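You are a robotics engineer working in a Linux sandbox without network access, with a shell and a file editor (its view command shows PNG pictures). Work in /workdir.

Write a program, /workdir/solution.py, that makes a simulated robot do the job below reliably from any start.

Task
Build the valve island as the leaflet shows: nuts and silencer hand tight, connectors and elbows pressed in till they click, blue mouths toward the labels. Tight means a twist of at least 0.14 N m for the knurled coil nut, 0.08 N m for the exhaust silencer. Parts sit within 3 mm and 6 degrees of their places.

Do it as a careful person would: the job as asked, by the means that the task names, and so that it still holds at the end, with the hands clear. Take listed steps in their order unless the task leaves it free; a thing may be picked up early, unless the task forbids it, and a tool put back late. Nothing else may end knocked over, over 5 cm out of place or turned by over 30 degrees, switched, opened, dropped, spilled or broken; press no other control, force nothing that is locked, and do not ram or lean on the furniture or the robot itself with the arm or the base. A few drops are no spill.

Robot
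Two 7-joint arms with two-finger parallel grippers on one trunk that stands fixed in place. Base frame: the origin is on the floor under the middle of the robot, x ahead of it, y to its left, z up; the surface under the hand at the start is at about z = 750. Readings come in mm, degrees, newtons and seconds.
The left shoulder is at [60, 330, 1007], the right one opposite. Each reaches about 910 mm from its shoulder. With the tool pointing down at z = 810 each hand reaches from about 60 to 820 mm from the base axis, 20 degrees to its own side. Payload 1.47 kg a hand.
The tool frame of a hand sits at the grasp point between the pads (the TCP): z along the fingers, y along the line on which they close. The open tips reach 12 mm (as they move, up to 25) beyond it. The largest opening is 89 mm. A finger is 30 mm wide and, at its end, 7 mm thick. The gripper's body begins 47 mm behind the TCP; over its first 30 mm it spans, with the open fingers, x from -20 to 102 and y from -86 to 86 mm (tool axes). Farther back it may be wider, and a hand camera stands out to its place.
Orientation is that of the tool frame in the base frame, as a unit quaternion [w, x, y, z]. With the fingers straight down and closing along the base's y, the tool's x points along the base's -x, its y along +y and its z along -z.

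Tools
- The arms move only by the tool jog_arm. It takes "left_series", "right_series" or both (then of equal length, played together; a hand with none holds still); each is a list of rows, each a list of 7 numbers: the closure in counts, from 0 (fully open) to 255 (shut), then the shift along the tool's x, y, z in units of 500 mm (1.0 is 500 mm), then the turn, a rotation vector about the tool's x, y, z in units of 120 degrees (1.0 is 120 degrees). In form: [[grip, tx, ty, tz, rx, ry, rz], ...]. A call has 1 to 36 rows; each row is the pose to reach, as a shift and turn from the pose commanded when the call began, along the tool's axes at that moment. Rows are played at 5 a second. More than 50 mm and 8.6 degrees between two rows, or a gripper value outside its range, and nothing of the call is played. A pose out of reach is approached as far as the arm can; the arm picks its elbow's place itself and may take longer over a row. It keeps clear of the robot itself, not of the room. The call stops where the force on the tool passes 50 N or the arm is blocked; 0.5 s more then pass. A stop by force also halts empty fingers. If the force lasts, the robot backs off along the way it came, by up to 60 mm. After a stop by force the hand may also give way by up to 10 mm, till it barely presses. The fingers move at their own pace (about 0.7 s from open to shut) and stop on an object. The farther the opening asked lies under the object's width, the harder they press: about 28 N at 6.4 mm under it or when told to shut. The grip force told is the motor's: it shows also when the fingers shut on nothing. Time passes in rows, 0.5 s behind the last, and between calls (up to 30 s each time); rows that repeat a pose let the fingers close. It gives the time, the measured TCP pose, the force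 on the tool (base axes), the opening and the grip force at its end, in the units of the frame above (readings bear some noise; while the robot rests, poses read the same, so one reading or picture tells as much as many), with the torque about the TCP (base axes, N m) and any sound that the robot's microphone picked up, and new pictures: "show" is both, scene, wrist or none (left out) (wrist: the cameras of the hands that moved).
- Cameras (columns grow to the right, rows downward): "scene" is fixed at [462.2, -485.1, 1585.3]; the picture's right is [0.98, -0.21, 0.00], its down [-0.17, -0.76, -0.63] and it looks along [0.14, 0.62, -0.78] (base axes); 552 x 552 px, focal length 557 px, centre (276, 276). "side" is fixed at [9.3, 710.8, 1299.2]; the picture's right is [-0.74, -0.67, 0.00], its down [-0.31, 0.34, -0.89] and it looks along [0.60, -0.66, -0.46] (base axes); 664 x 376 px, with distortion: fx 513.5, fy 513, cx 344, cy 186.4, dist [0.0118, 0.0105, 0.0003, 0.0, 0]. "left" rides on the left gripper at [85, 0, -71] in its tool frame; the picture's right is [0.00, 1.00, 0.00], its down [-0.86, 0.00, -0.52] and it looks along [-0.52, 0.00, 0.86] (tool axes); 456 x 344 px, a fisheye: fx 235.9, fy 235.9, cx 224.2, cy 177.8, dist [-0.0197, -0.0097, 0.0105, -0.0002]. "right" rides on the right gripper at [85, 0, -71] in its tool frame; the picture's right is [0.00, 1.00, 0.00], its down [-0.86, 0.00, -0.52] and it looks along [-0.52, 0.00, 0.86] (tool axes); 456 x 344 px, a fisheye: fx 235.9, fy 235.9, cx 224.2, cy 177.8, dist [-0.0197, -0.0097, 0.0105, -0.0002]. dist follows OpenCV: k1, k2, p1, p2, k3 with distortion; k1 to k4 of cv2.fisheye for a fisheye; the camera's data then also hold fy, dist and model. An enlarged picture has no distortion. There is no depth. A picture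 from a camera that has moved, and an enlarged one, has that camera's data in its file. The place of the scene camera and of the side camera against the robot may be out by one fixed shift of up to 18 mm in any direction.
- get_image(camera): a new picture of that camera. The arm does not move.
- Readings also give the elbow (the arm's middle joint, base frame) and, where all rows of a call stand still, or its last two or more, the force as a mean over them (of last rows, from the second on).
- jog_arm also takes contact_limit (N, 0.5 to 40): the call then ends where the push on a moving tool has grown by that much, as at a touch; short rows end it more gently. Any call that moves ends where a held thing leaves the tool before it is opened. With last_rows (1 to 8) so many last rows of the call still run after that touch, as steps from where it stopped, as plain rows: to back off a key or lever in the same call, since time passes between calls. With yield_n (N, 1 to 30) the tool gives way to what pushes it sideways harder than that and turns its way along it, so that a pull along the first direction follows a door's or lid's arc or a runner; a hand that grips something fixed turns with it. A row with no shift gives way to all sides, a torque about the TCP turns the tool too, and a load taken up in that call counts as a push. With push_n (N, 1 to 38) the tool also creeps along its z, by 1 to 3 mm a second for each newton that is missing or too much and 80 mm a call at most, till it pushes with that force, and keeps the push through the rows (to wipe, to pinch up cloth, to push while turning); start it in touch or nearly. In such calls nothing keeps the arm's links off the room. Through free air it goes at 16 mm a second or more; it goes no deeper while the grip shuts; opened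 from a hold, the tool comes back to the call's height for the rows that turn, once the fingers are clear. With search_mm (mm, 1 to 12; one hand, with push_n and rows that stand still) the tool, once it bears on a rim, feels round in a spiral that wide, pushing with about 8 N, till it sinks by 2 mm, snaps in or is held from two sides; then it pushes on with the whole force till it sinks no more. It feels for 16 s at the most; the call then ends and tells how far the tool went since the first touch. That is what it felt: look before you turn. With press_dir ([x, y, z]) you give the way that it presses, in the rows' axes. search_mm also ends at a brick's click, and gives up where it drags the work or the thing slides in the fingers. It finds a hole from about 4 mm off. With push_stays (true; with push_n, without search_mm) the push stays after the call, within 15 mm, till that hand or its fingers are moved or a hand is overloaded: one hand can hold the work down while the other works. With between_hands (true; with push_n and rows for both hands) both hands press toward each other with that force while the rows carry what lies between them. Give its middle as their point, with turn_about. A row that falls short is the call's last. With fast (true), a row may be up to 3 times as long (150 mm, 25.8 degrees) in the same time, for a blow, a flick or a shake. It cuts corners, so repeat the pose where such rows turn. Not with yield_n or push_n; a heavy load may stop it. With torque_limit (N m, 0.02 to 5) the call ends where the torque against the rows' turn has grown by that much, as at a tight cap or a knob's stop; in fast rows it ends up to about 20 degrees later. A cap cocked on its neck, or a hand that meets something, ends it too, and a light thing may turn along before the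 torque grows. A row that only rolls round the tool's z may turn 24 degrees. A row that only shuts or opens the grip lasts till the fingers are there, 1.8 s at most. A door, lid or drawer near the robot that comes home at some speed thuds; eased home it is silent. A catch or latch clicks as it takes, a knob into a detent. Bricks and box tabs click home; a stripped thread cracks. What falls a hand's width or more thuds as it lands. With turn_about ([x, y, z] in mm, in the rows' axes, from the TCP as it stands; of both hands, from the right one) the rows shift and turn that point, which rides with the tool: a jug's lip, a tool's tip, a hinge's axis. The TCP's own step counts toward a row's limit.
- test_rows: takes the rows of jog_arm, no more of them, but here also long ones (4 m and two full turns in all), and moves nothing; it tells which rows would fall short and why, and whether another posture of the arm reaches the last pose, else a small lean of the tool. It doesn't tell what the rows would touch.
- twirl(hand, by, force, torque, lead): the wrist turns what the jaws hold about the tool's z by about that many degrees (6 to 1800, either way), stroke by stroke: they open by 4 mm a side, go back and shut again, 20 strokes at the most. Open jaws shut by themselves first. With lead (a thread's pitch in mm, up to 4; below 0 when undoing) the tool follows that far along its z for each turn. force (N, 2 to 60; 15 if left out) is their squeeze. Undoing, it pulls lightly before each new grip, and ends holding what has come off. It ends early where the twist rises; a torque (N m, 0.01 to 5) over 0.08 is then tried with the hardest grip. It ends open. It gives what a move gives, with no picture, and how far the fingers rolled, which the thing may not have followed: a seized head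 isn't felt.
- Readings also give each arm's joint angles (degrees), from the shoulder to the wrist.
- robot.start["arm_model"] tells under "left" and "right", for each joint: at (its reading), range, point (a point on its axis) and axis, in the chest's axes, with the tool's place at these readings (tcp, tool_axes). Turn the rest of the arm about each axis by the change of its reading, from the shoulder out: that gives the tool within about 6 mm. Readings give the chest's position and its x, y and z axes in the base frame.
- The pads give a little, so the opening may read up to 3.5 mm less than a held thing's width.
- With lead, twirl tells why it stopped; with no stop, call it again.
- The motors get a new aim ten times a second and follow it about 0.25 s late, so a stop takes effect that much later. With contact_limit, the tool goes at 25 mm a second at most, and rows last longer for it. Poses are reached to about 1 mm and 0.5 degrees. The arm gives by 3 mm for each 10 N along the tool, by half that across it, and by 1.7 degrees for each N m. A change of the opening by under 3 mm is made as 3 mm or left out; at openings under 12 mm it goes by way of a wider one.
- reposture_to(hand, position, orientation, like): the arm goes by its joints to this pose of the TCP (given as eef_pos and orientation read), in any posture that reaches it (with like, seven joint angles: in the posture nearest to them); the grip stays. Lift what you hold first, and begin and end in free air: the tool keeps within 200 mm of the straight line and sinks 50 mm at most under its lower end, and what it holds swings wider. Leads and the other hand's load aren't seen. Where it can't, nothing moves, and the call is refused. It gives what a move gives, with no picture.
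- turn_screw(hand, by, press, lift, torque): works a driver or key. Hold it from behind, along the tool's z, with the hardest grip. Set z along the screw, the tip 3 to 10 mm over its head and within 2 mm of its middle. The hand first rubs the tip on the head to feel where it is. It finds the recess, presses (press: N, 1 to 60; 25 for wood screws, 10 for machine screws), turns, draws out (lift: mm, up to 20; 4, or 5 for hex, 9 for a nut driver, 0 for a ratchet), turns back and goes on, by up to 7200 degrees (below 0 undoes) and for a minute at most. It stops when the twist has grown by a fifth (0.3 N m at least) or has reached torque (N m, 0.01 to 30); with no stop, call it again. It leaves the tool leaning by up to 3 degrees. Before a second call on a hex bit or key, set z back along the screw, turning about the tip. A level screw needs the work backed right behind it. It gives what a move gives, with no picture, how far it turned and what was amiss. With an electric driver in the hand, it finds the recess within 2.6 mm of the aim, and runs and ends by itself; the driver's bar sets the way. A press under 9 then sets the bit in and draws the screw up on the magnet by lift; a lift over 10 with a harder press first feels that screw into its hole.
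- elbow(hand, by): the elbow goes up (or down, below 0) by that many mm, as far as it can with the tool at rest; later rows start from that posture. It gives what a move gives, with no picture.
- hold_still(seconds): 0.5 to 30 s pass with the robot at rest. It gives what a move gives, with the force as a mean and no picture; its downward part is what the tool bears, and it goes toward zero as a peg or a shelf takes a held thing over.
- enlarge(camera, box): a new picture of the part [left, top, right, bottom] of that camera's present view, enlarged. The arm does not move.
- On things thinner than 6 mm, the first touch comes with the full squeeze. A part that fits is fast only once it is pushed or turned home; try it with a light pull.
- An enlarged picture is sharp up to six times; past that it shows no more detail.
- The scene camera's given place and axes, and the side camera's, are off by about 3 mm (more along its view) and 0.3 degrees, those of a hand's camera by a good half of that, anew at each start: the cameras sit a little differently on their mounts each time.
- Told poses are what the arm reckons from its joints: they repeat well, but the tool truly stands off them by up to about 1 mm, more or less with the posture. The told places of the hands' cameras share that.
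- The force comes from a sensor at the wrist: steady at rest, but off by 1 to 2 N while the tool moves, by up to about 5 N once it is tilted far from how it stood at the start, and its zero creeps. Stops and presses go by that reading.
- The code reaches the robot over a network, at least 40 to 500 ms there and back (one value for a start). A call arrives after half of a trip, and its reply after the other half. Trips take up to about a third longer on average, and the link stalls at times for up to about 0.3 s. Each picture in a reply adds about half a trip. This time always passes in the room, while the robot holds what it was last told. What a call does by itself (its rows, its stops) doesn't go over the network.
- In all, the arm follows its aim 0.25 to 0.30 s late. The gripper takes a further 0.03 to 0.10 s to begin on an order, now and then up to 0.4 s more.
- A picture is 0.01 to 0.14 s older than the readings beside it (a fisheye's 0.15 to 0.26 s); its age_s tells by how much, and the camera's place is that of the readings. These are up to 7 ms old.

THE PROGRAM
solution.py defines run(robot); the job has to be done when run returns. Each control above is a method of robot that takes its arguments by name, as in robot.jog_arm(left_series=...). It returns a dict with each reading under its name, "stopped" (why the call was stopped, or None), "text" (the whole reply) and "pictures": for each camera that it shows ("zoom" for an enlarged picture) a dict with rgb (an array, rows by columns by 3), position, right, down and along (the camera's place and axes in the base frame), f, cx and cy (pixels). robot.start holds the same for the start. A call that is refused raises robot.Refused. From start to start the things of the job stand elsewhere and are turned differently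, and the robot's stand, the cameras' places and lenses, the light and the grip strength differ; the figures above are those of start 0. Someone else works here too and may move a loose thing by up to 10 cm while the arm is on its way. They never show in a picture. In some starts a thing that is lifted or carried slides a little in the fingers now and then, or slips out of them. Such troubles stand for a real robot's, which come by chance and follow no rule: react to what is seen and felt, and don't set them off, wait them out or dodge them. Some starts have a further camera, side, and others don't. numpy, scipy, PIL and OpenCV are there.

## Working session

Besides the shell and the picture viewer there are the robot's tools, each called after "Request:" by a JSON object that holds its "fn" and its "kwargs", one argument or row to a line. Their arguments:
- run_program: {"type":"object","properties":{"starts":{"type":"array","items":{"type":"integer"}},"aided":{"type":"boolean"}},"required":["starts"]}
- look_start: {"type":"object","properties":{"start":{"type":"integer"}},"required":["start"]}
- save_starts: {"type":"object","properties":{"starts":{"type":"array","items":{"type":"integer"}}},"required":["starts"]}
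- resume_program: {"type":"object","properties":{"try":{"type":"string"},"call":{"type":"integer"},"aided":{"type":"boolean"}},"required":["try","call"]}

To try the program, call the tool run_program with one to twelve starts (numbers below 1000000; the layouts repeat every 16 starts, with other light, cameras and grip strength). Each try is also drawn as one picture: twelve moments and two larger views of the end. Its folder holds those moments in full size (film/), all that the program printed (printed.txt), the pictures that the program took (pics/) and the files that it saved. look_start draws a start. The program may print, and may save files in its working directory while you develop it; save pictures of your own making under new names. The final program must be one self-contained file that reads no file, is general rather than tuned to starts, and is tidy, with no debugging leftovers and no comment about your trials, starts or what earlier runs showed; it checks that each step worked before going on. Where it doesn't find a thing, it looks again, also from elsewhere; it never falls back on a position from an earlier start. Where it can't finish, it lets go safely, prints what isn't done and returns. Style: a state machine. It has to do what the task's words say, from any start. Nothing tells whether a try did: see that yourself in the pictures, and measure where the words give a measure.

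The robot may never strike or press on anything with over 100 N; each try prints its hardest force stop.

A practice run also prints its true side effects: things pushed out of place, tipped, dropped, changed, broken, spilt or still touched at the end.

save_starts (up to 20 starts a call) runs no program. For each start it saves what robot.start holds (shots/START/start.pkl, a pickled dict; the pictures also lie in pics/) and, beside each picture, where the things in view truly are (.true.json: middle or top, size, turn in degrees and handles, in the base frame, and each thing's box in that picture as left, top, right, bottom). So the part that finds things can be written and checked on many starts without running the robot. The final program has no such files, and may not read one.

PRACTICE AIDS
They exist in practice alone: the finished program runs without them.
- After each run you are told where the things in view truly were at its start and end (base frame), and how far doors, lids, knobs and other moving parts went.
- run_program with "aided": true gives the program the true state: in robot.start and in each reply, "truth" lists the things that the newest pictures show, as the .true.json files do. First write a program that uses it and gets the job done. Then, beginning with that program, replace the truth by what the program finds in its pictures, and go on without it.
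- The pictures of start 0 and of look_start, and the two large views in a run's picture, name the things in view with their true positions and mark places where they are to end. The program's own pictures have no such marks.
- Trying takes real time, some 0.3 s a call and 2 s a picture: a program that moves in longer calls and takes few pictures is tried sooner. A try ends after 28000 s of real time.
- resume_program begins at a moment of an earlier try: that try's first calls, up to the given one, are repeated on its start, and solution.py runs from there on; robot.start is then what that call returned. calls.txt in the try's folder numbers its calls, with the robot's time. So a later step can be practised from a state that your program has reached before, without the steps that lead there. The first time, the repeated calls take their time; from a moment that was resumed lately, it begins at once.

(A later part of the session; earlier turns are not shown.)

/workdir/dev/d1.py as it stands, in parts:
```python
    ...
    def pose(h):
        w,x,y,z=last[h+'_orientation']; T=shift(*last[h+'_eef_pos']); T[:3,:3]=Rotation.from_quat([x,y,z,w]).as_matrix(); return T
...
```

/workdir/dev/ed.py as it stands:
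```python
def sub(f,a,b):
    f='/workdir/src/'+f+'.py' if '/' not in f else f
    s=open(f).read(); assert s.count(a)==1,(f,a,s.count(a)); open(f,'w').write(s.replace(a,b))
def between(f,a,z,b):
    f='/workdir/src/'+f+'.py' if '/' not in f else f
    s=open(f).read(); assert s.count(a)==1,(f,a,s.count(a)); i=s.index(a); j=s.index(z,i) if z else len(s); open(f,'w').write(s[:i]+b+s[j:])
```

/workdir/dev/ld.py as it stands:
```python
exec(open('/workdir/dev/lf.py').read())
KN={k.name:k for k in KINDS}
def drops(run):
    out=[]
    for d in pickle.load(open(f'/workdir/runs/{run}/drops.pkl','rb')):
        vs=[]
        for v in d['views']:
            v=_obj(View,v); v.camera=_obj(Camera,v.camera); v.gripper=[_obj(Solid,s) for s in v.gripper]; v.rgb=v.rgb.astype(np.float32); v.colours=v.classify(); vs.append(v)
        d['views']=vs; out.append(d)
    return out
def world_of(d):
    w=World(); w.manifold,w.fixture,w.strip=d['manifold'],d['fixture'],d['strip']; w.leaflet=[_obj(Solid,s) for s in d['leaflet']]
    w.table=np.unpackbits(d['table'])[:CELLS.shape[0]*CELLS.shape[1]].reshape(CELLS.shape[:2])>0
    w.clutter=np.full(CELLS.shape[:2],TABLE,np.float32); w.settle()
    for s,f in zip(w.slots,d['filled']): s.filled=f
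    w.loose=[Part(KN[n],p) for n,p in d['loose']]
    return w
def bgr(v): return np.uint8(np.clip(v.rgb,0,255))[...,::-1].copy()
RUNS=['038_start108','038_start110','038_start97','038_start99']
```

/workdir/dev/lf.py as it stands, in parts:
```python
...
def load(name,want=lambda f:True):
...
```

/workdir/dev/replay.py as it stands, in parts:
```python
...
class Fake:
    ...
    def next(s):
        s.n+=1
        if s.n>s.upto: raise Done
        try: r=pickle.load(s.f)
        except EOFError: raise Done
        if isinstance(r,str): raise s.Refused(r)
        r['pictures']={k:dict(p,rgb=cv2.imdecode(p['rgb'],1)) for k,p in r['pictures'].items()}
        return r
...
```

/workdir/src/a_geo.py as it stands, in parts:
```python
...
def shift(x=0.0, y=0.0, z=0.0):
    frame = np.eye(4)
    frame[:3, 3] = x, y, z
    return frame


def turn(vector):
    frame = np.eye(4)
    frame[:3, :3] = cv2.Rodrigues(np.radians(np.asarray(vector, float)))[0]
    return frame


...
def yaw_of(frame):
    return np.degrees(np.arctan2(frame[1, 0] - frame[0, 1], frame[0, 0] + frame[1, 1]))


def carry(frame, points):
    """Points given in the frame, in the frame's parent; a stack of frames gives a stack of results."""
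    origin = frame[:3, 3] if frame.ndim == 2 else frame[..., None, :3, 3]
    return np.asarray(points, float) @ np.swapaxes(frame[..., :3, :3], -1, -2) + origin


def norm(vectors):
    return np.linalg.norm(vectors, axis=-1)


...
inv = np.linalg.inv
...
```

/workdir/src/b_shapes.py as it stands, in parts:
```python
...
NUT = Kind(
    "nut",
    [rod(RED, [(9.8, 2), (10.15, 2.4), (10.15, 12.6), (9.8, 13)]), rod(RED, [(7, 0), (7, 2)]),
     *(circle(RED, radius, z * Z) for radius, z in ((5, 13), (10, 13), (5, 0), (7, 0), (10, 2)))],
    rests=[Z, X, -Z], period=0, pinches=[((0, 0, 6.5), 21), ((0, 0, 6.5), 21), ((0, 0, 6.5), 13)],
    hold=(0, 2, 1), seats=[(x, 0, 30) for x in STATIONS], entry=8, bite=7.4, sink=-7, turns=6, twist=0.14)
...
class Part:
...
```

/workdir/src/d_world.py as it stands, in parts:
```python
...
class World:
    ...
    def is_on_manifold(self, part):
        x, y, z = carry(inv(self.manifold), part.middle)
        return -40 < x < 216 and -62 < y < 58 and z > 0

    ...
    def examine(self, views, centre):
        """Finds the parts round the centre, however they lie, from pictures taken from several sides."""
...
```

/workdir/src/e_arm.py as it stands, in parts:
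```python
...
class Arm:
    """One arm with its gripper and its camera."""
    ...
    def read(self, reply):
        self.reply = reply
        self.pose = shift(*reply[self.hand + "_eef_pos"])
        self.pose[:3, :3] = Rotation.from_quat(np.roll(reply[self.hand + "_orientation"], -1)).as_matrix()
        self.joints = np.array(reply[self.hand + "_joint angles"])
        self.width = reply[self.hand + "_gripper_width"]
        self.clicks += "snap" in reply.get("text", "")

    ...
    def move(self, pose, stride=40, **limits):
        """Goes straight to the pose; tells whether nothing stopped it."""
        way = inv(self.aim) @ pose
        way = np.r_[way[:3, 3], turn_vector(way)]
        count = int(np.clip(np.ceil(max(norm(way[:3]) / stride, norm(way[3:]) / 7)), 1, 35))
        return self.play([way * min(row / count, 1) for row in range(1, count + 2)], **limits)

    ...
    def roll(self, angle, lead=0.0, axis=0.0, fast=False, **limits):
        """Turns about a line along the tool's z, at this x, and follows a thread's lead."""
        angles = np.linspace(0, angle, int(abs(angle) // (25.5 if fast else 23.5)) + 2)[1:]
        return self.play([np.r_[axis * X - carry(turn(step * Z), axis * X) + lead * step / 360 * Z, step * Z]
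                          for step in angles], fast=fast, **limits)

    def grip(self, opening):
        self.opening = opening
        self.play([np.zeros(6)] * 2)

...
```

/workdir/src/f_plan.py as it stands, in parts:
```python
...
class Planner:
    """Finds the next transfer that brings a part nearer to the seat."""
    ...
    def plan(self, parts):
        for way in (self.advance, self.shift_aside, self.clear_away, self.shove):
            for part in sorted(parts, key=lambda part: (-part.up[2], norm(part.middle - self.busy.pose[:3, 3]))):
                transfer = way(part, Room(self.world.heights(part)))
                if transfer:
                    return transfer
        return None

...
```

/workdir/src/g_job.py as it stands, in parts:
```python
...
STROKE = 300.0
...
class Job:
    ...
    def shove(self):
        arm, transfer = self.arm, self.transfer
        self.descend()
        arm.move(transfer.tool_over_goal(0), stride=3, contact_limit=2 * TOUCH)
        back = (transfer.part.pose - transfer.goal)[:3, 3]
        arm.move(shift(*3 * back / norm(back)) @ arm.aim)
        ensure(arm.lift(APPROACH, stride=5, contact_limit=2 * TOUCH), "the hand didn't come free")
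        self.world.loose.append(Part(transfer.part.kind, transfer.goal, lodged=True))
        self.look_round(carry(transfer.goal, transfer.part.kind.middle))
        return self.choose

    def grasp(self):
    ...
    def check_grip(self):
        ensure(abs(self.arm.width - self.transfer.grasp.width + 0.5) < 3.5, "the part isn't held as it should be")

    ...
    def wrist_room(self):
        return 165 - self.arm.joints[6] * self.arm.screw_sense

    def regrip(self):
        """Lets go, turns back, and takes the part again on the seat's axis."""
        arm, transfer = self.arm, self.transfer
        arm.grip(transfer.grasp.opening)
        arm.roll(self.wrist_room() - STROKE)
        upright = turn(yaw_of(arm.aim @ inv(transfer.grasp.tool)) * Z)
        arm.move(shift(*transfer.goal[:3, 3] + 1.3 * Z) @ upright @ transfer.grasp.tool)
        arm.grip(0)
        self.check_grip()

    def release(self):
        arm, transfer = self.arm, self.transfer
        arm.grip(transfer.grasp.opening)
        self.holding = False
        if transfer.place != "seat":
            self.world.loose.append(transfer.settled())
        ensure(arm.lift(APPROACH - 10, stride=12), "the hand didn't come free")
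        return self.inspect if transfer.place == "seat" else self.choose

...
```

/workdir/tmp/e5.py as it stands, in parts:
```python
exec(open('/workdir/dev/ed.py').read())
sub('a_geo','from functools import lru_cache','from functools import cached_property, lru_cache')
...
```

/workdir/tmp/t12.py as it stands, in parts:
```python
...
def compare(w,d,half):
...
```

```bash
cd /workdir; cat > tmp/e6.py <<'EOF'
exec(open('/workdir/dev/ed.py').read())
sub('g_job','''        self.world.loose.append(Part(transfer.part.kind, transfer.goal, lodged=True))
''','')
between('g_job','    def regrip(self):','    def release(','''    def regrip(self):
        """Lets go, turns back on the seat's axis, and takes the part again."""
        arm, transfer = self.arm, self.transfer
        arm.grip(transfer.grasp.opening)
        upright = turn(yaw_of(arm.aim @ inv(transfer.grasp.tool)) * Z)
        arm.move(shift(*transfer.goal[:3, 3] + 1.3 * Z) @ upright @ transfer.grasp.tool)
        arm.roll(self.wrist_room() - STROKE)
        arm.grip(0)
        self.check_grip()

''')
EOF
python3 tmp/e6.py; cat > tmp/t16.py <<'EOF'
exec(open('/workdir/tmp/t12.py').read().split("if __name__")[0])
cv2.setNumThreads(1)
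for r in sys.argv[1:]:
    d=[d for d in drops('038_start'+r) if d['half']==160][-1]; w=world_of(d); t0=time.time()
    f=f'/workdir/tmp/S{r}.pkl'
    if os.path.exists(f): w.loose=[Part(KN[n],p,l) for n,p,l in pickle.load(open(f,'rb'))]
    else:
        w.examine(d['views'],d['point']); print(r,time.time()-t0); compare(w,d,140); pickle.dump([(p.kind.name,p.pose,p.lodged) for p in w.loose],open(f,'wb'))
    R=Fake(f'/workdir/runs/038_start{r}',10); arms=[Arm(R,h) for h in('left','right')]
    every=[p for p in w.loose if norm(p.middle-w.middle)<170]
    for nuts in (0,1):
      for s in w.slots:
        if s.kind is NUT: s.filled=bool(nuts) and all(x.filled for x in w.slots[:4])
      if nuts and not w.slots[4].filled: break
      for p in every:
        if nuts and not w.is_on_manifold(p): continue
        w.loose=[p]; t0=time.time(); seat=next(s for s in w.slots[::-1] if s.kind is p.kind).seat
        t=Planner(w,arms,arms[1],w.manifold@seat,[]).plan([p])
        print(r,nuts,p.kind.name,carry(inv(w.manifold),p.middle).round(),p.pose[2,:3].round(1),'L'*int(p.lodged),'->',t and (t.place,round(t.grasp.penalty),t.grasp.opening,(inv(w.manifold)[:3,:3]@(t.goal-p.pose)[:3,3]).round().tolist() if t.place=='aside' else ''),round(time.time()-t0))
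EOF
export OMP_NUM_THREADS=1 OPENBLAS_NUM_THREADS=1; (python3 tmp/t16.py 110 99 > tmp/o1.txt 2>&1 &  python3 tmp/t16.py 97 108 > tmp/o2.txt 2>&1; wait); cat tmp/o1.txt tmp/o2.txt | grep -v "err.*[^D]$"
```

```text
110 42.92324495315552
110 0 elbow [167.  43.   7.] [1. 0. 0.]  -> ('table', 80, 48, '') 0
110 0 nut [ 40.  95. -26.] [0. 0. 1.]  -> ('seat', 0, 29, '') 0
110 0 elbow [218. -91. -12.] [ 0.  0. -1.] L -> ('aside', 20, 0, [20.0, 0.0, 0.0]) 1
110 0 connector [20. 33. 15.] [ 0.5  0.  -0.8] L -> ('aside', 45, 0, [-0.0, -20.0, 0.0]) 2
110 0 connector [183.   4.  11.] [1. 0. 0.] L -> ('table', 54, 35, '') 0
110 0 connector [178. -29.  11.] [1. 0. 0.] L -> ('table', 54, 35, '') 0
110 0 nut [23. -3.  6.] [0. 0. 1.] L -> ('aside', 77, 32, [-0.0, -35.0, 0.0]) 10
110 0 silencer [67. 34.  8.] [1. 0. 0.] L -> ('aside', 107, 32, [0.0, 20.0, 0.0]) 3
110 0 elbow [ 86. -38.   7.] [-1.  0.  0.] L -> ('table', 515, 44, '') 1
110 1 elbow [167.  43.   7.] [1. 0. 0.]  -> ('table', 80, 48, '') 0
110 1 connector [20. 33. 15.] [ 0.5  0.  -0.8] L -> ('aside', 45, 0, [-0.0, -20.0, 0.0]) 2
110 1 connector [183.   4.  11.] [1. 0. 0.] L -> ('table', 54, 35, '') 0
110 1 connector [178. -29.  11.] [1. 0. 0.] L -> ('table', 54, 35, '') 0
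110 1 nut [23. -3.  6.] [0. 0. 1.] L -> ('aside', 127, 32, [-0.0, -35.0, 0.0]) 10
110 1 silencer [67. 34.  8.] [1. 0. 0.] L -> ('aside', 157, 32, [0.0, 20.0, 0.0]) 3
110 1 elbow [ 86. -38.   7.] [-1.  0.  0.] L -> ('table', 515, 44, '') 1
99 34.74530792236328
  nut       [617. -59. 788.] err [-0.7  0.2  0.5] tilt 180 vs 0 lodged BAD
99 0 coil [   4. -110.  -21.] [-1.  0.  0.]  -> ('table', 60, 38, '') 1
99 0 connector [115.  78. -17.] [-0.3 -0.2 -0.9] L -> ('aside', 20, 0, [20.0, -0.0, 0.0]) 2
99 0 connector [165. -38.  11.] [1. 0. 0.] L -> ('table', 94, 35, '') 0
99 0 elbow [195.  19.   7.] [-1.  0.  0.] L -> ('table', 57, 37, '') 0
99 0 nut [27. -7.  6.] [0. 0. 1.] L -> ('table', 164, 29, '') 0
99 0 silencer [55. 10.  8.] [1. 0. 0.] L -> ('table', 254, 47, '') 0
99 0 nut [121.   5.   6.] [0. 0. 1.] L -> ('table', 84, 29, '') 0
97 36.85626983642578
  nut       [545. -54. 794.] err [ 0.4 -0.6 -2.4] tilt 131 vs 17 lodged BAD
97 0 silencer [ 108. -120.  -24.] [1. 0. 0.]  -> ('hole', 0, 24, '') 0
97 0 elbow [ 165. -147.  -25.] [1. 0. 0.]  -> ('table', 57, 37, '') 0
97 0 connector [131. -84. -19.] [0. 1. 0.]  -> ('table', 94, 35, '') 0
97 0 elbow [181.  87. -25.] [-1.  0.  0.]  -> ('table', 206, 48, '') 0
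97 0 nut [116.  33.  10.] [ 0.3 -0.   1. ] L -> ('aside', 77, 32, [-0.0, -20.0, 0.0]) 3
97 0 connector [180. -10.  11.] [1. 0. 0.] L -> ('table', 54, 35, '') 0
97 0 connector [ 24. -23.  11.] [1. 0. 0.] L -> ('aside', 77, 32, [-0.0, -20.0, 0.0]) 3
97 0 nut [69. 24. 10.] [ 0.2 -0.3  0.9] L -> ('aside', 77, 32, [0.0, 20.0, 0.0]) 3
97 1 nut [116.  33.  10.] [ 0.3 -0.   1. ] L -> ('aside', 77, 32, [-0.0, -20.0, 0.0]) 3
97 1 connector [180. -10.  11.] [1. 0. 0.] L -> ('table', 54, 35, '') 0
97 1 connector [ 24. -23.  11.] [1. 0. 0.] L -> ('aside', 127, 32, [-0.0, -20.0, 0.0]) 2
97 1 nut [69. 24. 10.] [ 0.2 -0.3  0.9] L -> ('aside', 127, 32, [0.0, 20.0, 0.0]) 3
108 39.15028691291809
108 0 elbow [ -37. -108.  -25.] [1. 0. 0.]  -> ('table', 80, 48, '') 0
108 0 coil [  74. -122.  -21.] [1. 0. 0.]  -> ('table', 60, 38, '') 0
108 0 coil [  -6. -107.  -17.] [ 0.  0. -1.]  -> ('table', 0, 30, '') 0
108 0 silencer [ 155. -112.  -24.] [1. 0. 0.]  -> ('hole', 0, 24, '') 0
108 0 elbow [121. -21.   7.] [-1.  0.  0.] L -> ('table', 354, 45, '') 1
108 0 nut [183. -44.   6.] [0. 0. 1.] L -> ('table', 42, 29, '') 0
108 0 coil [160. -47.  15.] [0. 0. 1.] L -> ('table', 44, 30, '') 0
108 0 nut [ 25. -25.   6.] [0. 0. 1.] L -> ('table', 126, 29, '') 0
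108 0 connector [174.  10.  13.] [0. 0. 1.] L -> ('table', 54, 35, '') 0
```

```bash
cd /workdir && ls && ls dev tmp runs | head -150 && wc -l src/* && cat dev/mk.sh
```

```text
dev
mont.py
pics
runs
shots
solution.py
src
start0
tmp
truthlib.py
dev:
a_geo_old.py
an.py
ba.py
base0.py
base1.py
brief.sh
cache.py
d1.py
drop.py
e1.py
e10.py
e11.py
e12.py
e2.py
e3.py
e4.py
e5.py
e6.py
e7.py
e8.py
e9.py
ed.py
ins.py
k1.py
ld.py
lf.py
m1.py
m2.py
m3.py
m4.py
m5.py
met.py
mk.sh
replay.py
spy.py
sum.py
t1.py
t10.py
t2.py
t3.py
t4.py
t5.py
t6.py
t7.py
t8.py
t9.py
vis0.py
x_search.py

runs:
002_start6
003_start6
004_start6
005_start6
007_start6
008_start1
008_start2
008_start3
008_start4
009_start6
010_start6
011_start6
012_start6
013_start6
014_start6
015_start6
016_start6
017_start6
018_start6
019_start6
020_start6
021_start6
022_start6
023_start6
024_start6
025_start0
025_start10
025_start11
025_start12
025_start13
025_start14
025_start2
025_start4
025_start5
025_start7
025_start8
025_start9
026_start6
027_start6
028_start6
029_start6
030_start0
030_start2
030_start4
030_start5
030_start7
030_start8
031_start0
031_start10
031_start5
031_start8
032_start10
033_start10
034_start10
035_start2
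035_start5
036_start13
036_start2
037_start100
037_start103
037_start105
037_start107
038_start108
038_start110
038_start97
038_start99

tmp:
S108.pkl
S110.pkl
S97.pkl
S99.pkl
W0.pkl
W10.pkl
W11.pkl
W12.pkl
W13.pkl
W14.pkl
W2.pkl
W4.pkl
W5.pkl
W7.pkl
W8.pkl
W9.pkl
a.png
a.txt
b.png
b.txt
c.png
coil.png
conn.png
e1.py
e2.py
e3.py
e4.py
e5.py
e6.py
elbow.png
f029.pkl
  112 src/a_geo.py
  239 src/b_shapes.py
  227 src/c_vision.py
  319 src/d_world.py
  143 src/e_arm.py
  346 src/f_plan.py
  483 src/g_job.py
 1869 total
cd /workdir; cat src/*.py > solution.py; [ "$1" = clean ] || cat dev/spy.py >> solution.py; python3 -c "compile(open('solution.py').read(),'s','exec')"; wc -l solution.py
```

```bash
cd /workdir && cat src/a_geo.py src/b_shapes.py
```

```text
"""Builds the valve island: coils, nuts, silencer, connectors and elbows, in the leaflet's order.

Lengths are in mm, angles in degrees, forces in N. A pose is a 4 x 4 matrix.
"""
from dataclasses import dataclass, replace
from functools import cached_property, lru_cache
from itertools import compress, product

import cv2
import numpy as np
from scipy.spatial import ConvexHull
from scipy.spatial.transform import Rotation

# ------------------------------------------------------------------------------------------ frames

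X, Y, Z = np.eye(3)
TABLE = 750.0
RANDOM = np.random.default_rng(0)


def shift(x=0.0, y=0.0, z=0.0):
    frame = np.eye(4)
    frame[:3, 3] = x, y, z
    return frame


def turn(vector):
    frame = np.eye(4)
    frame[:3, :3] = cv2.Rodrigues(np.radians(np.asarray(vector, float)))[0]
    return frame


def frame_of(x, y, z, origin=(0, 0, 0)):
    frame = shift(*origin)
    frame[:3, :3] = Rotation.from_matrix(np.c_[x, y, z]).as_matrix()
    return frame


def turn_vector(frame):
    return Rotation.from_matrix(frame[..., :3, :3]).as_rotvec(degrees=True)


def yaw_of(frame):
    return np.degrees(np.arctan2(frame[1, 0] - frame[0, 1], frame[0, 0] + frame[1, 1]))


def carry(frame, points):
    """Points given in the frame, in the frame's parent; a stack of frames gives a stack of results."""
    origin = frame[:3, 3] if frame.ndim == 2 else frame[..., None, :3, 3]
    return np.asarray(points, float) @ np.swapaxes(frame[..., :3, :3], -1, -2) + origin


def norm(vectors):
    return np.linalg.norm(vectors, axis=-1)


def at_height(pose, z):
    return shift(z=z - pose[2, 3]) @ pose


def is_near(first, second, distance, angle):
    way = inv(first) @ second
    return norm(way[:3, 3]) < distance and norm(turn_vector(way)) < angle


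inv = np.linalg.inv
DOWN = turn(180 * Y)


class Kinematics:
    """Forward and inverse kinematics of one arm, for many postures at once."""

    def __init__(self, start, hand):
        model = start["arm_model"][hand]
        chest = frame_of(*start["chest axes"], start["chest position"])
        self.at = np.array(model["at"])
        self.low, self.high = np.array(model["range"]).T
        self.points = carry(chest, model["point"])
        self.axes = np.array(model["axis"]) @ chest[:3, :3].T
        self.axes /= norm(self.axes)[:, None]
        self.tool = chest @ frame_of(*model["tool_axes"], model["tcp"])
        self.twist = np.zeros((7, 4, 4))
        self.twist[:, :3, :3] = np.cross(self.axes[:, None], -np.eye(3))
        self.twist[:, :3, 3] = np.cross(self.points, self.axes)

    def forward(self, joints):
        """The tool's poses, and the points and axes of the seven joints."""
        angle = np.radians(np.atleast_2d(joints) - self.at)[..., None, None]
        links = np.eye(4) + np.sin(angle) * self.twist + (1 - np.cos(angle)) * (self.twist @ self.twist)
        for k in range(1, 7):
            links[:, k] = links[:, k - 1] @ links[:, k]
        axes = (links[..., :3, :3] @ self.axes[..., None])[..., 0]
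        points = (links[..., :3, :3] @ self.points[..., None])[..., 0] + links[..., :3, 3]
        return links[:, 6] @ self.tool, points, axes

    def inverse(self, poses, seeds, upright, steps=16):
        """Postures for the tool's poses, on request with an upright elbow, and whether each gets there."""
        joints = np.array(seeds, float)
        for step in range(steps + 1):
            tool, points, axes = self.forward(joints)
            error = np.c_[(poses[:, :3, 3] - tool[:, :3, 3]) / 300, np.radians(turn_vector(poses @ inv(tool)))]
            if step == steps:
                return joints, norm(error) < 2e-3
            columns = np.concatenate([np.cross(axes, tool[:, None, :3, 3] - points) / 300, axes], 2)
            rows = np.swapaxes(columns, 1, 2)
            wish = np.zeros_like(joints)
            if upright and step < steps - 5:
                wish[:, 2] = -0.3 * np.radians(joints[:, 2])
            rest = error[..., None] - rows @ wish[..., None]
            move = wish + (columns @ np.linalg.solve(rows @ columns + 1e-3 * np.eye(6), rest))[..., 0]
            joints += np.degrees(move * np.minimum(1, 0.6 / (abs(move).max(1, keepdims=True) + 1e-9)))
            joints[:, ::2] = (joints[:, ::2] + 180) % 360 - 180


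# ------------------------------------------------------------------------------------------ shapes

GREEN, BLACK, WHITE, RED, BLUE, YELLOW, BROWN, METAL, ANY = range(9)


@dataclass(eq=False)
class Solid:
    """A convex piece of a thing. A mark has no body: it is a line drawn on a piece of the same colour."""
    colour: int
    points: np.ndarray
    planes: np.ndarray
    mark: bool = False

    def __post_init__(self):
        self.middle = (self.points.min(0) + self.points.max(0)) / 2
        self.radius = 0 if self.mark else norm(self.points - self.middle).max()


def solid_round(colour, points, mark=False):
    planes = np.zeros((0, 4)) if mark else np.unique(ConvexHull(points).equations.round(5), axis=0)
    return Solid(colour, np.unique(points, axis=0), planes, mark)


def block(colour, x, y, z, bevel=0.0, mark=False):
    corners = np.array(list(product(x, y, z)), float)
    inward = np.sign(corners.mean(0) - corners) * bevel
    return solid_round(colour, np.concatenate([corners + inward * (1 - axis) for axis in (X, Y, Z)]), mark)


def rod(colour, profile, at=(0, 0, 0), axis=2, sides=20, mark=False):
    """A round or many-sided piece from (radius, height) pairs."""
    angle = np.arange(sides) * 2 * np.pi / sides
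    rings = [np.c_[radius * np.cos(angle), radius * np.sin(angle), np.full(sides, height)] for radius, height in profile]
    return solid_round(colour, np.roll(np.concatenate(rings), axis + 1, 1) + at, mark)


def circle(colour, radius, at):
    return rod(colour, [(radius, 0)], at, mark=True)


def placed(solids, pose):
    back = inv(pose)
    return [Solid(solid.colour, carry(pose, solid.points), solid.planes @ back, solid.mark) for solid in solids]


def cast(solids, origins, directions):
    """The colour that each ray meets first (the table's where it meets nothing), and how far along the ray."""
    origins = np.broadcast_to(origins, directions.shape)
    directions = directions / norm(directions)[:, None]
    colour, far = np.full(len(directions), GREEN), np.full(len(directions), np.inf)
    square, ahead = (origins ** 2).sum(1), (origins * directions).sum(1)
    for solid in solids:
        if solid.mark:
            continue
        middle, normals = solid.middle, solid.planes[:, :3].T
        miss = square - origins @ (2 * middle) + middle @ middle - (directions @ middle - ahead) ** 2
        rays = np.flatnonzero(miss < solid.radius ** 2)
        if len(rays):
            rate = (directions[rays] @ normals).astype(np.float32) + 1e-12
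            cross = -(origins[rays] @ normals + solid.planes[:, 3]).astype(np.float32) / rate
            enter, leave = np.where(rate < 0, cross, 0).max(1), np.where(rate > 0, cross, np.inf).min(1)
            hit = (enter < leave) & (enter < far[rays])
            colour[rays[hit]], far[rays[hit]] = solid.colour, enter[hit]
    return colour, far


# The manifold's origin is at the foot of its first stem; x runs toward the exhaust, y away from the labels.
PLATE_TOP = TABLE + 32
STATIONS = (0, 45, 90, 135)
EXHAUST = (181, -6)
MANIFOLD = [block(METAL, (-30, 206), (-52, 48), (-26, 0), 0.5), circle(METAL, 5.8, (*EXHAUST, 0)),
            block(METAL, (-29.9, 205.9), (-51.9, 47.9), (0, 0), mark=True)]
MANIFOLD += [solid for x in STATIONS for solid in (rod(METAL, [(4.3, 0), (4.3, 30)], (x, 0, 0)),
                                                   rod(YELLOW, [(4, 30), (4, 37.2), (3.2, 38)], (x, 0, 0)),
                                                   rod(YELLOW, [(7.5, 0), (7.5, 2.7), (7.2, 3)], (x, -32, 0)),
                                                   rod(ANY, [(4.2, 2.9), (4.2, 3.1)], (x, -32, 0)))]
MANIFOLD += [block(METAL, (x + fin - 1.2, x + fin + 1.2), (27.5, 41.5), (0, 4)) for x in STATIONS for fin in (-13, 13)]
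FIXTURE = [block(BLACK, (-47, 223), (-69, 65), (-32, -26), 1)]
FIXTURE += [rod(ANY, [(6.5, -26), (6.5, -24)], (x, y, 0), sides=8) for x in (-38, 214) for y in (-60, 56)]
FIXTURE += [block(BROWN, x, y, (-26, -14)) for x, y in product([(-20, 0), (176, 196)], [(-60, -53), (49, 56)])]
FIXTURE += [block(BROWN, x, y, (-26, -14)) for x, y in product([(-38, -31), (207, 214)], [(-42, -22), (18, 38)])]

# The holder strip's origin is at the mouth of its first small hole.
STRIP_TOP = TABLE + 22
SMALL_HOLES, LARGE_HOLE = (0, 42, 84, 126), 167.5
STRIP = [block(WHITE, (-21, 189), (-17, 17), (-22, 0), 1), block(ANY, (-37, 205), (-11, 11), (-22, -17)),
         block(WHITE, (-20.8, 188.8), (-16.8, 16.8), (0, 0), mark=True), circle(WHITE, 5.2, (LARGE_HOLE, 0, 0))]
STRIP += [circle(WHITE, 4.3, (x, 0, 0)) for x in SMALL_HOLES]


def leaflet_solid(width):
    """The leaflet is a tent; its origin is at the middle of its front foot line."""
    section = ((0, 0), (150, 255), (230, 0))
    return solid_round(ANY, np.array([(x, y, z) for x, z in section for y in (-width / 2, width / 2)]))


@dataclass(eq=False)
class Kind:
    """A kind of loose part, in its own frame: z points up and y away from the labels where it is fitted."""
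    name: str
    solids: list
    rests: list           # the sides that may be up when it lies loose, the usual one first
    period: float         # it looks the same after this turn about z; 0 for a round part
    pinches: list         # across x, y and z: the middle between the pads and the width there
    hold: tuple           # for fitting it: the finger tips' y and z, and the side of y that the camera sees it best from
    seats: list           # where it belongs on the manifold
    entry: float          # how far over its seat it meets the manifold
    bite: float           # it has gone in if it bears no higher than this over its seat
    leans: tuple = (0,)   # how far the hand may lean toward the labels as it fits it
    holes: tuple = ()     # the holes of the strip that keep it upright
    depth: float = 0.0    # how deep it stands in them
    sink: float = 0.0     # how far its foot is under the surface when a slanted grip lets go of it
    turns: float = 0.0    # the turns of its thread
    twist: float = 0.0    # the twist (N m) that it has to bear
    clicks: bool = False

    def __post_init__(self):
        self.points = np.concatenate([solid.points for solid in self.solids if not solid.mark])
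        self.middle = (self.points.min(0) + self.points.max(0)) / 2
        self.radius = norm(self.points - self.middle).max()
        self.colours = sorted({solid.colour for solid in self.solids})
        self.shroud = [solid_round(ANY, solid.points + 2 * np.sign(solid.points - solid.middle))
                       for solid in self.solids if not solid.mark]

    @cached_property
    def skin(self):
        """Patches of the surface, round the middle: their places, their normals scaled by area, and their colours."""
        solids = [solid for solid in self.solids if not solid.mark]
        points = RANDOM.uniform(self.points.min(0) - 1, self.points.max(0) + 1, (100000, 3))
        outside = [points @ solid.planes[:, :3].T + solid.planes[:, 3] for solid in solids]
        distances = np.array([values.max(1) for values in outside])
        faces = np.array([np.c_[solid.planes[values.argmax(1), :3], np.full(len(points), solid.colour)]
                          for solid, values in zip(solids, outside)])
        on = np.flatnonzero(abs(distances.min(0)) < 0.6)
        dots = np.c_[points[on] - self.middle, faces[distances.argmin(0)[on], on]]
        _, patch, counts = np.unique((dots * (*[4 / self.radius] * 3, 0.8, 0.8, 0.8, 1)).round(), axis=0,
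                                     return_inverse=True, return_counts=True)
        sums = np.transpose([np.bincount(patch.ravel(), column) for column in dots.T])[counts > 5]
        counts = counts[counts > 5, None]
        return sums[:, :3] / counts, sums[:, 3:6] / len(on), (sums[:, 6:] / counts).astype(int).ravel()

    def resting(self, up):
        """The pose with this side up, its middle over the origin and its lowest point at height zero."""
        side = X if abs(up[0]) < 0.5 else Z
        pose = inv(frame_of(side, np.cross(up, side), up)) @ shift(*-self.middle)
        return shift(z=-carry(pose, self.points)[:, 2].min()) @ pose


COIL = Kind(
    "coil",
    [block(BLACK, (-11, 11), (-15.2, 15.2), (0, 30), 0.8), block(BLACK, (-11, 11), (14, 45), (0, 12), 0.8),
     block(YELLOW, (-5.5, 5.5), (24, 38.3), (12, 20), 0.4), block(WHITE, (-8.5, 8.5), (-15.25, -15.1), (9, 21)),
     circle(BLACK, 4.8, (0, 0, 30)), circle(BLACK, 4.8, (0, 0, 0)),
     block(BLACK, (-10.8, 10.8), (-15, 15), (30, 30), mark=True)],
    rests=[Z, X, -X, Y, -Z], period=360, pinches=[((0, 3, 14), 22), ((0, 15, 8), 60), ((0, 0, 15), 30)],
    hold=(0, 10, 1), seats=[(x, 0, 0) for x in STATIONS], entry=38, bite=1.5)
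NUT = Kind(
    "nut",
    [rod(RED, [(9.8, 2), (10.15, 2.4), (10.15, 12.6), (9.8, 13)]), rod(RED, [(7, 0), (7, 2)]),
     *(circle(RED, radius, z * Z) for radius, z in ((5, 13), (10, 13), (5, 0), (7, 0), (10, 2)))],
    rests=[Z, X, -Z], period=0, pinches=[((0, 0, 6.5), 21), ((0, 0, 6.5), 21), ((0, 0, 6.5), 13)],
    hold=(0, 2, 1), seats=[(x, 0, 30) for x in STATIONS], entry=8, bite=7.4, sink=-7, turns=6, twist=0.14)
SILENCER = Kind(
    "silencer",
    [rod(BROWN, [(8, 12.8), (8, 37), (7, 39)]), rod(YELLOW, [(7.7, 7.3), (7.7, 12.8)]),
     rod(YELLOW, [(4, 0), (4.8, 0.8), (4.8, 7.3)]), circle(BROWN, 7, (0, 0, 39))],
    rests=[X, -Z, Z], period=0, pinches=[((0, 0, 24), 16), ((0, 0, 24), 16), ((0, 0, 19.5), 39)],
    hold=(0, 18, 1), seats=[(*EXHAUST, -7.3)], entry=7.3, bite=5.8, holes=(LARGE_HOLE,), depth=7.3, sink=7.3,
    turns=3, twist=0.08)
CONNECTOR = Kind(
    "connector",
    [block(WHITE, (-11, 11), (-13.4, 13.4), (0, 22.5), 1.2), rod(BLACK, [(6.3, 22.5), (6.3, 26.8)], sides=6),
     *(block(YELLOW, (-4.5, 4.5), (y - 1.6, y + 1.6), (22.4, 22.6)) for y in (-10, 10)),
     block(WHITE, (-6, 6), (-7.5, 7.5), (0, 0), mark=True)],
    rests=[X, Z, Y, -Z], period=180, pinches=[((0, 0, 12), 22), ((0, 0, 12), 27), ((0, 0, 13.5), 27)],
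    hold=(3, 6, 1), seats=[(x, 31, 12) for x in STATIONS], entry=8, bite=7.3, clicks=True)
ELBOW = Kind(
    "elbow",
    [rod(BLACK, [(6.9, 16.5), (6.9, 37.1), (4.5, 40)]), rod(BLACK, [(3.1, 0), (3.9, 0.8), (3.9, 16.5)]),
     rod(BLACK, [(6.7, -18), (6.7, 0)], (0, 0, 32), axis=1), circle(BLACK, 4.5, (0, 0, 40)),
     rod(BLUE, [(6.3, -22), (7.1, -21), (7.1, -19), (6.3, -18)], (0, 0, 32), axis=1),
     rod(BLACK, [(2.9, -22.05), (2.9, -21.9)], (0, 0, 32), axis=1)],
    rests=[X, -X, Y], period=360, pinches=[((0, -4, 30), 14), ((0, -7.6, 32), 28.7), ((0, 0, 20), 40)],
    hold=(-3, 22, -1), seats=[(x, -32, -13) for x in STATIONS], entry=16, bite=4, leans=(0, 9),
    holes=SMALL_HOLES, depth=16, sink=7, clicks=True)
KINDS = (COIL, NUT, SILENCER, CONNECTOR, ELBOW)


@dataclass(eq=False)
class Part:
    kind: Kind
    pose: np.ndarray
    lodged: bool = False  # it doesn't lie level on the table or stand in the strip

    @property
    def middle(self):
        return carry(self.pose, self.kind.middle)

    @property
    def solids(self):
        return placed(self.kind.solids, self.pose)

    @property
    def level(self):
        return abs(self.pose[2, :3]).max() > 0.9999

    @property
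    def up(self):
        """The side that is nearest to being up."""
        axis = abs(self.pose[2, :3]).argmax()
        return np.eye(3)[axis] * np.sign(self.pose[2, axis])


def finger_tip(opening):
    """How far the finger tips stand out beyond the tool point."""
    return np.sqrt(55 ** 2 - (opening / 2 - 9) ** 2) - 30.04


def finger_boxes(opening):
    """Plate, rounded tip, rib, knuckle and link of both fingers, as x, y and z ranges in the tool's frame."""
    pad, tip = opening / 2, finger_tip(opening)
    boxes = [((-16, 16), (pad, pad + 7), (tip - 39, tip - 2.8)),
             ((-13.2, 13.2), (pad, pad + 7), (tip - 2.8, tip)),
             ((-8, 8), (pad + 7, pad + 13.5), (tip - 39, tip - 8.5)),
             ((-15, 15), (pad - 1, pad + 19), (tip - 58, tip - 39)),
             ((-15, 15), (pad, 53 + 0.74 * pad), (-62, tip - 48))]
    return boxes + [(x, (-y[1], -y[0]), z) for x, y, z in boxes]


# The shut fingers' ends as their camera sees them: the plates, the ribs, and the part that isn't looked at.
SHUT_FINGERS = placed([block(BLACK, (-15, 14), (-6.25, 6.25), (-25, 0.3)), block(BLACK, (-8, 8), (-13, 13), (-25, -11.5)),
                       block(ANY, (-60, 16), (-40, 40), (-60, -24))], shift(z=finger_tip(0)))

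# The gripper's body, its flange, the camera with its strut, and the box on the other side.
HAND_BOXES = [((-21, 27), (-52, 52), (-160, -45)), ((-40, 40), (-58, 58), (-190, -150)),
              ((70, 106), (-13, 13), (-94, -64)), ((27, 80), (-10, 10), (-125, -85)),
              ((-53, -21), (-20, 20), (-115, -79))]
```

```bash
cd /workdir && cat src/c_vision.py
```

```text
# ------------------------------------------------------------------------------------------ vision

# For each colour: log red/green, log blue/green and log brightness against the table, then their spreads.
PALETTE = np.array([[0.0, 0.0, 0.0, 0.08, 0.07, 0.35],
                    [0.35, 0.1, -1.0, 0.18, 0.13, 0.3],
                    [0.47, 0.1, 0.5, 0.1, 0.1, 0.4],
                    [1.6, 0.1, -0.2, 0.4, 0.2, 0.4],
                    [-0.3, 0.7, -0.2, 0.3, 0.25, 0.4],
                    [0.65, -0.9, 0.0, 0.15, 0.3, 0.5],
                    [0.95, -0.5, 0.0, 0.2, 0.25, 0.4]], np.float32)


class View:
    """An undistorted picture of a hand's camera, with the likelihood of each colour in it."""

    def __init__(self, picture, tool, opening, camera):
        self.told = frame_of(picture["right"], picture["down"], picture["along"], picture["position"])
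        self.tool, self.camera = tool, camera
        self.focal, self.centre = picture["f"], np.array([picture["cx"], picture["cy"]]) - 0.5
        self.size = np.array(picture["rgb"].shape[1::-1])
        self.rgb = cv2.GaussianBlur(picture["rgb"].astype(np.float32), (0, 0), 0.8)
        self.gripper = placed([block(ANY, *box) for box in finger_boxes(opening) + HAND_BOXES[:1]], tool)
        self.colours = self.classify()

    def features(self):
        red, green, blue = np.moveaxis(np.log(self.rgb + 8), 2, 0)
        features = np.dstack([red - green, blue - green, np.log(self.rgb.mean(2) + 8)])
        table = (abs(features[..., :2] - self.camera.table[:2]) < 0.16).all(2) & (features[..., 2] > 4)
        if table.mean() > 0.15:
            self.camera.table = np.median(features[table], axis=0)
        return features - self.camera.table

    def classify(self):
        """Metal is the bluish share of what is white."""
        features = self.features()
        likelihood = np.dstack([(1 + (((features - row[:3]) / row[3:]) ** 2).sum(2) / 6) ** -4.5 / row[3:].prod()
                                for row in PALETTE])
        likelihood /= likelihood.sum(2, keepdims=True)
        bluish = 0.5 + 0.5 * np.tanh((cv2.GaussianBlur(features[..., 1] - features[..., 0], (0, 0), 1) + 0.405) / 0.03)
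        return np.dstack([likelihood, likelihood[..., WHITE] * bluish])

    def frame(self, correction=None):
        correction = self.camera.correction if correction is None else correction
        return self.tool @ correction @ inv(self.tool) @ self.told

    @property
    def eye(self):
        return self.frame()[:3, 3]

    def project(self, points, correction=None):
        local = carry(inv(self.frame(correction)), points)
        return local[..., :2] / np.maximum(local[..., 2:], 1) * self.focal + self.centre

    def rays(self, pixels):
        return np.c_[(pixels - self.centre) / self.focal, np.ones(len(pixels))] @ self.frame()[:3, :3].T

    def lattice(self, step):
        return np.stack(np.meshgrid(*(np.arange(0.0, size, step) for size in self.size)), -1)

    def inside(self, pixels, margin=0):
        return ((pixels >= margin) & (pixels <= self.size - 1 - margin)).all(-1)


def sample(image, pixels):
    """The image's values at a table of pixels."""
    pixels = pixels.astype(np.float32)
    return np.dstack([cv2.remap(np.ascontiguousarray(image[..., k:k + 4]), pixels[..., 0], pixels[..., 1],
                                cv2.INTER_LINEAR, borderMode=cv2.BORDER_REPLICATE)
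                      for k in range(0, image.shape[2], 4)])


def gains(seen, expected):
    """For each colour, how much better than the expected one it explains what is seen."""
    seen = np.concatenate([seen, np.zeros_like(seen[..., :1])], -1)
    explained = np.take_along_axis(seen, expected[..., None], -1)
    gain = seen + 0.25 * (1 - seen[..., [GREEN]]) * (expected == GREEN)[..., None] - explained - 0.1
    gain[expected == ANY] = gain[..., ANY] = gain[..., GREEN] = 0
    gain[..., WHITE] -= seen[..., METAL] * (expected == METAL)
    gain[..., METAL] = gain[..., WHITE]
    return gain.astype(np.float32)


def round_brush(radius):
    return cv2.getStructuringElement(cv2.MORPH_ELLIPSE, (2 * round(radius) + 1,) * 2)


def grid(centre, half, step):
    steps = np.arange(-int(half / step), int(half / step) + 1) * step
    return np.stack(np.meshgrid(steps, steps, [0], indexing="ij"), -1)[:, :, 0] + centre


def best_match(solids, poses, eye, gain, points, half):
    """Slides each pose's look over a level grid of gains; gives the best pose, its gain and its area."""
    step, centre = points[1, 0, 0] - points[0, 0, 0], points[len(points) // 2, points.shape[1] // 2]
    window = grid(centre, half, step)
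    back = inv(np.array(poses))
    eyes = carry(back, [eye])
    directions = carry(back, window.reshape(-1, 3)) - eyes
    looks = cast(solids, np.broadcast_to(eyes, directions.shape).reshape(-1, 3), directions.reshape(-1, 3))[0]
    colours = sorted({solid.colour for solid in solids} - {ANY})
    best = None
    for pose, look in zip(poses, looks.reshape(len(poses), *window.shape[:2])):
        score = sum(cv2.matchTemplate(np.ascontiguousarray(gain[..., colour]), (look == colour).astype(np.float32),
                                      cv2.TM_CCORR) for colour in colours) * step ** 2
        if best is None or score.max() > best[1]:
            move = (np.array(np.unravel_index(score.argmax(), score.shape)) - np.array(score.shape) // 2) * step
            best = shift(*move) @ pose, score.max(), np.isin(look, colours).sum() * step ** 2
    return best


def outline(view, solids, others, spacing=4):
    """Points on the solids' visible outlines, their outward normals in the picture, and the colours on both sides."""
    pieces = []
    for solid in solids:
        pixels = view.project(solid.points)
        hull = cv2.convexHull(pixels.astype(np.float32), returnPoints=False)[:, 0]
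        hull = np.r_[hull, hull[0]]
        sides = np.diff(pixels[hull], axis=0)
        ends = np.r_[0, np.cumsum(norm(sides))]
        stops = np.arange(spacing / 2, min(ends[-1], 8000), spacing)
        sides = sides[np.searchsorted(ends, stops) - 1]
        pieces.append((np.stack([np.interp(stops, ends, values) for values in solid.points[hull].T], 1),
                       sides[:, ::-1] * (1, -1) / norm(sides)[:, None],
                       np.full(len(stops), solid.colour), np.full(len(stops), solid.mark)))
    points, normals, inner, mark = map(np.concatenate, zip(*pieces))
    pixels, scene = view.project(points), solids + others + view.gripper
    within, (outer, far), beyond = (cast(scene, view.eye, view.rays(pixels + normals * step)) for step in (-2, 1.5, 5))
    keep = ((far > norm(points - view.eye) - 2) & (within[0] == inner) & ((outer == inner) == mark) & (beyond[0] == outer)
            & (inner != ANY) & (outer != ANY) & view.inside(pixels, 5))
    return points[keep], normals[keep], inner[keep], outer[keep]


def find_edges(view, pixels, normals, inner, outer, reach):
    """How far along each normal the picture has the edge, and how clear it is (0 to 1)."""
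    offsets = np.arange(-reach - 3, reach + 3.1, 0.5)
    lines = pixels[:, None] + normals[:, None] * offsets[:, None]
    along = normals[:, None, ::-1] * (1, -1)
    profile = sum(sample(view.rgb, lines + along * aside) for aside in (-1.5, 0, 1.5)) / 3
    slope = norm(profile[:, 2:] - profile[:, :-2])[:, 5:-5]
    rows, offsets = np.arange(len(pixels)), offsets[6:-6]
    colours = sample(view.colours, lines)
    inside, outside = colours[rows, :, inner], colours[rows, :, outer]
    change = np.maximum(inside[:, :-12] - inside[:, 12:], outside[:, 12:] - outside[:, :-12])
    agrees = np.where((inner == outer)[:, None], np.maximum(inside[:, :-12], inside[:, 12:]), change).clip(0.15, 1)
    peak = np.pad((slope[:, 1:-1] >= slope[:, :-2]) & (slope[:, 1:-1] >= slope[:, 2:]), ((0, 0), (1, 1)))
    clarity = peak * agrees * slope ** 2 / (slope ** 2 + 16)
    best = (clarity * slope ** 0.25 * np.exp(-0.5 * (offsets / reach) ** 2))[:, 1:-1].argmax(1) + 1
    before, at, after = slope[rows, best - 1], slope[rows, best], slope[rows, best + 1]
    fine = np.clip(0.5 * (before - after) / np.minimum(before - 2 * at + after, -1e-6), -1, 1)
    return offsets[best] + 0.5 * fine, clarity[rows, best]


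def nudge(values):
    return shift(*values[:3]) @ turn(values[3:])


def fit(solids, pose, views, others, spread, about=None, reaches=(4, 2.5, 1.5, 1), camera_spread=(0,) * 6):
    """Moves the pose until the solids' outlines lie on the pictures' edges.

    The spreads tell how far it may be off along and around the axes of the frame `about`; with a camera
    spread the camera's correction is fitted too. Gives the pose and the share of outline that found its edge.
    """
    about = shift(*pose[:3, 3]) if about is None else about
    spread = np.r_[spread, camera_spread]
    free = np.flatnonzero(spread)
    values, correction = np.zeros(12), views[0].camera.correction

    def moved(values):
        return about @ nudge(values[:6]) @ inv(about) @ pose

    def misses(values, marks):
        corrected = correction @ nudge(values[6:]) if any(camera_spread) else None
        return np.concatenate([((view.project(carry(moved(values), points), corrected) - edges) * normals).sum(1) * scale
                               for view, points, edges, normals, scale in marks])

    for reach in reaches:
        marks, clarity = [], []
        for view in views:
            points, normals, inner, outer = outline(view, placed(solids, moved(values)), others)
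            if len(points) > 5:
                pixels = view.project(points)
                scale = carry(inv(view.frame()), points)[:, 2] / view.focal
                offsets, clear = find_edges(view, pixels, normals, inner, outer, max(3, round(reach / scale.mean())))
                marks.append((view, carry(inv(moved(values)), points), pixels + normals * offsets[:, None], normals, scale))
                clarity.append(clear)
        if not marks:
            return moved(values), 0.0
        clarity = np.concatenate(clarity)
        tolerance = max(0.25, reach / 4)
        miss = misses(values, marks)
        slopes = np.stack([(misses(values + 0.01 * np.eye(12)[k], marks) - miss) / 0.01 for k in free], 1)
        change = np.zeros(len(free))
        for _ in range(8):
            weight = clarity / (tolerance ** 2 + (miss + slopes @ change) ** 2) * min(1, 60 * len(marks) / len(miss))
            stiffness = 1 / (spread[free] ** 2 + 0.25 * (values[free] + change) ** 2)
            change = -np.linalg.solve((slopes.T * weight) @ slopes + np.diag(stiffness),
                                      (slopes.T * weight) @ miss + stiffness * values[free])
        values[free] += change
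        if any(camera_spread):
            views[0].camera.correction = correction @ nudge(values[6:])
    pixel = np.concatenate([mark[4] for mark in marks])
    return moved(values), float(np.mean(clarity * (abs(miss + slopes @ change) < np.maximum(0.6, 1.2 * pixel))))


def best_fit(fits):
    return max(fits, key=lambda found: found[1])


class Clue:
    """What a picture shows beyond the known things."""

    def __init__(self, view, known):
        pixels = view.lattice(2)
        expected, far = cast(known + view.gripper, view.eye, view.rays(pixels.reshape(-1, 2)))
        self.view, self.far = view, far.reshape(pixels.shape[:2])
        self.gain = gains(sample(view.colours, pixels), expected.reshape(self.far.shape))
        size = view.focal / 200
        self.broad = cv2.GaussianBlur(cv2.morphologyEx(self.gain, cv2.MORPH_OPEN, round_brush(size)), (0, 0), size).clip(0)

    def at(self, points, colours, broad=False):
        """The gains of these colours at the points, if asked only those of broad patches; none where out of sight."""
        pixels = self.view.project(points)
        column, row = np.moveaxis(np.clip(pixels + 1, 0, self.view.size - 1).astype(int) // 2, -1, 0)
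        in_sight = self.view.inside(pixels) & (norm(points - self.view.eye) < self.far[row, column] + 2)
        return (self.broad if broad else self.gain)[row, column, colours] * in_sight
```

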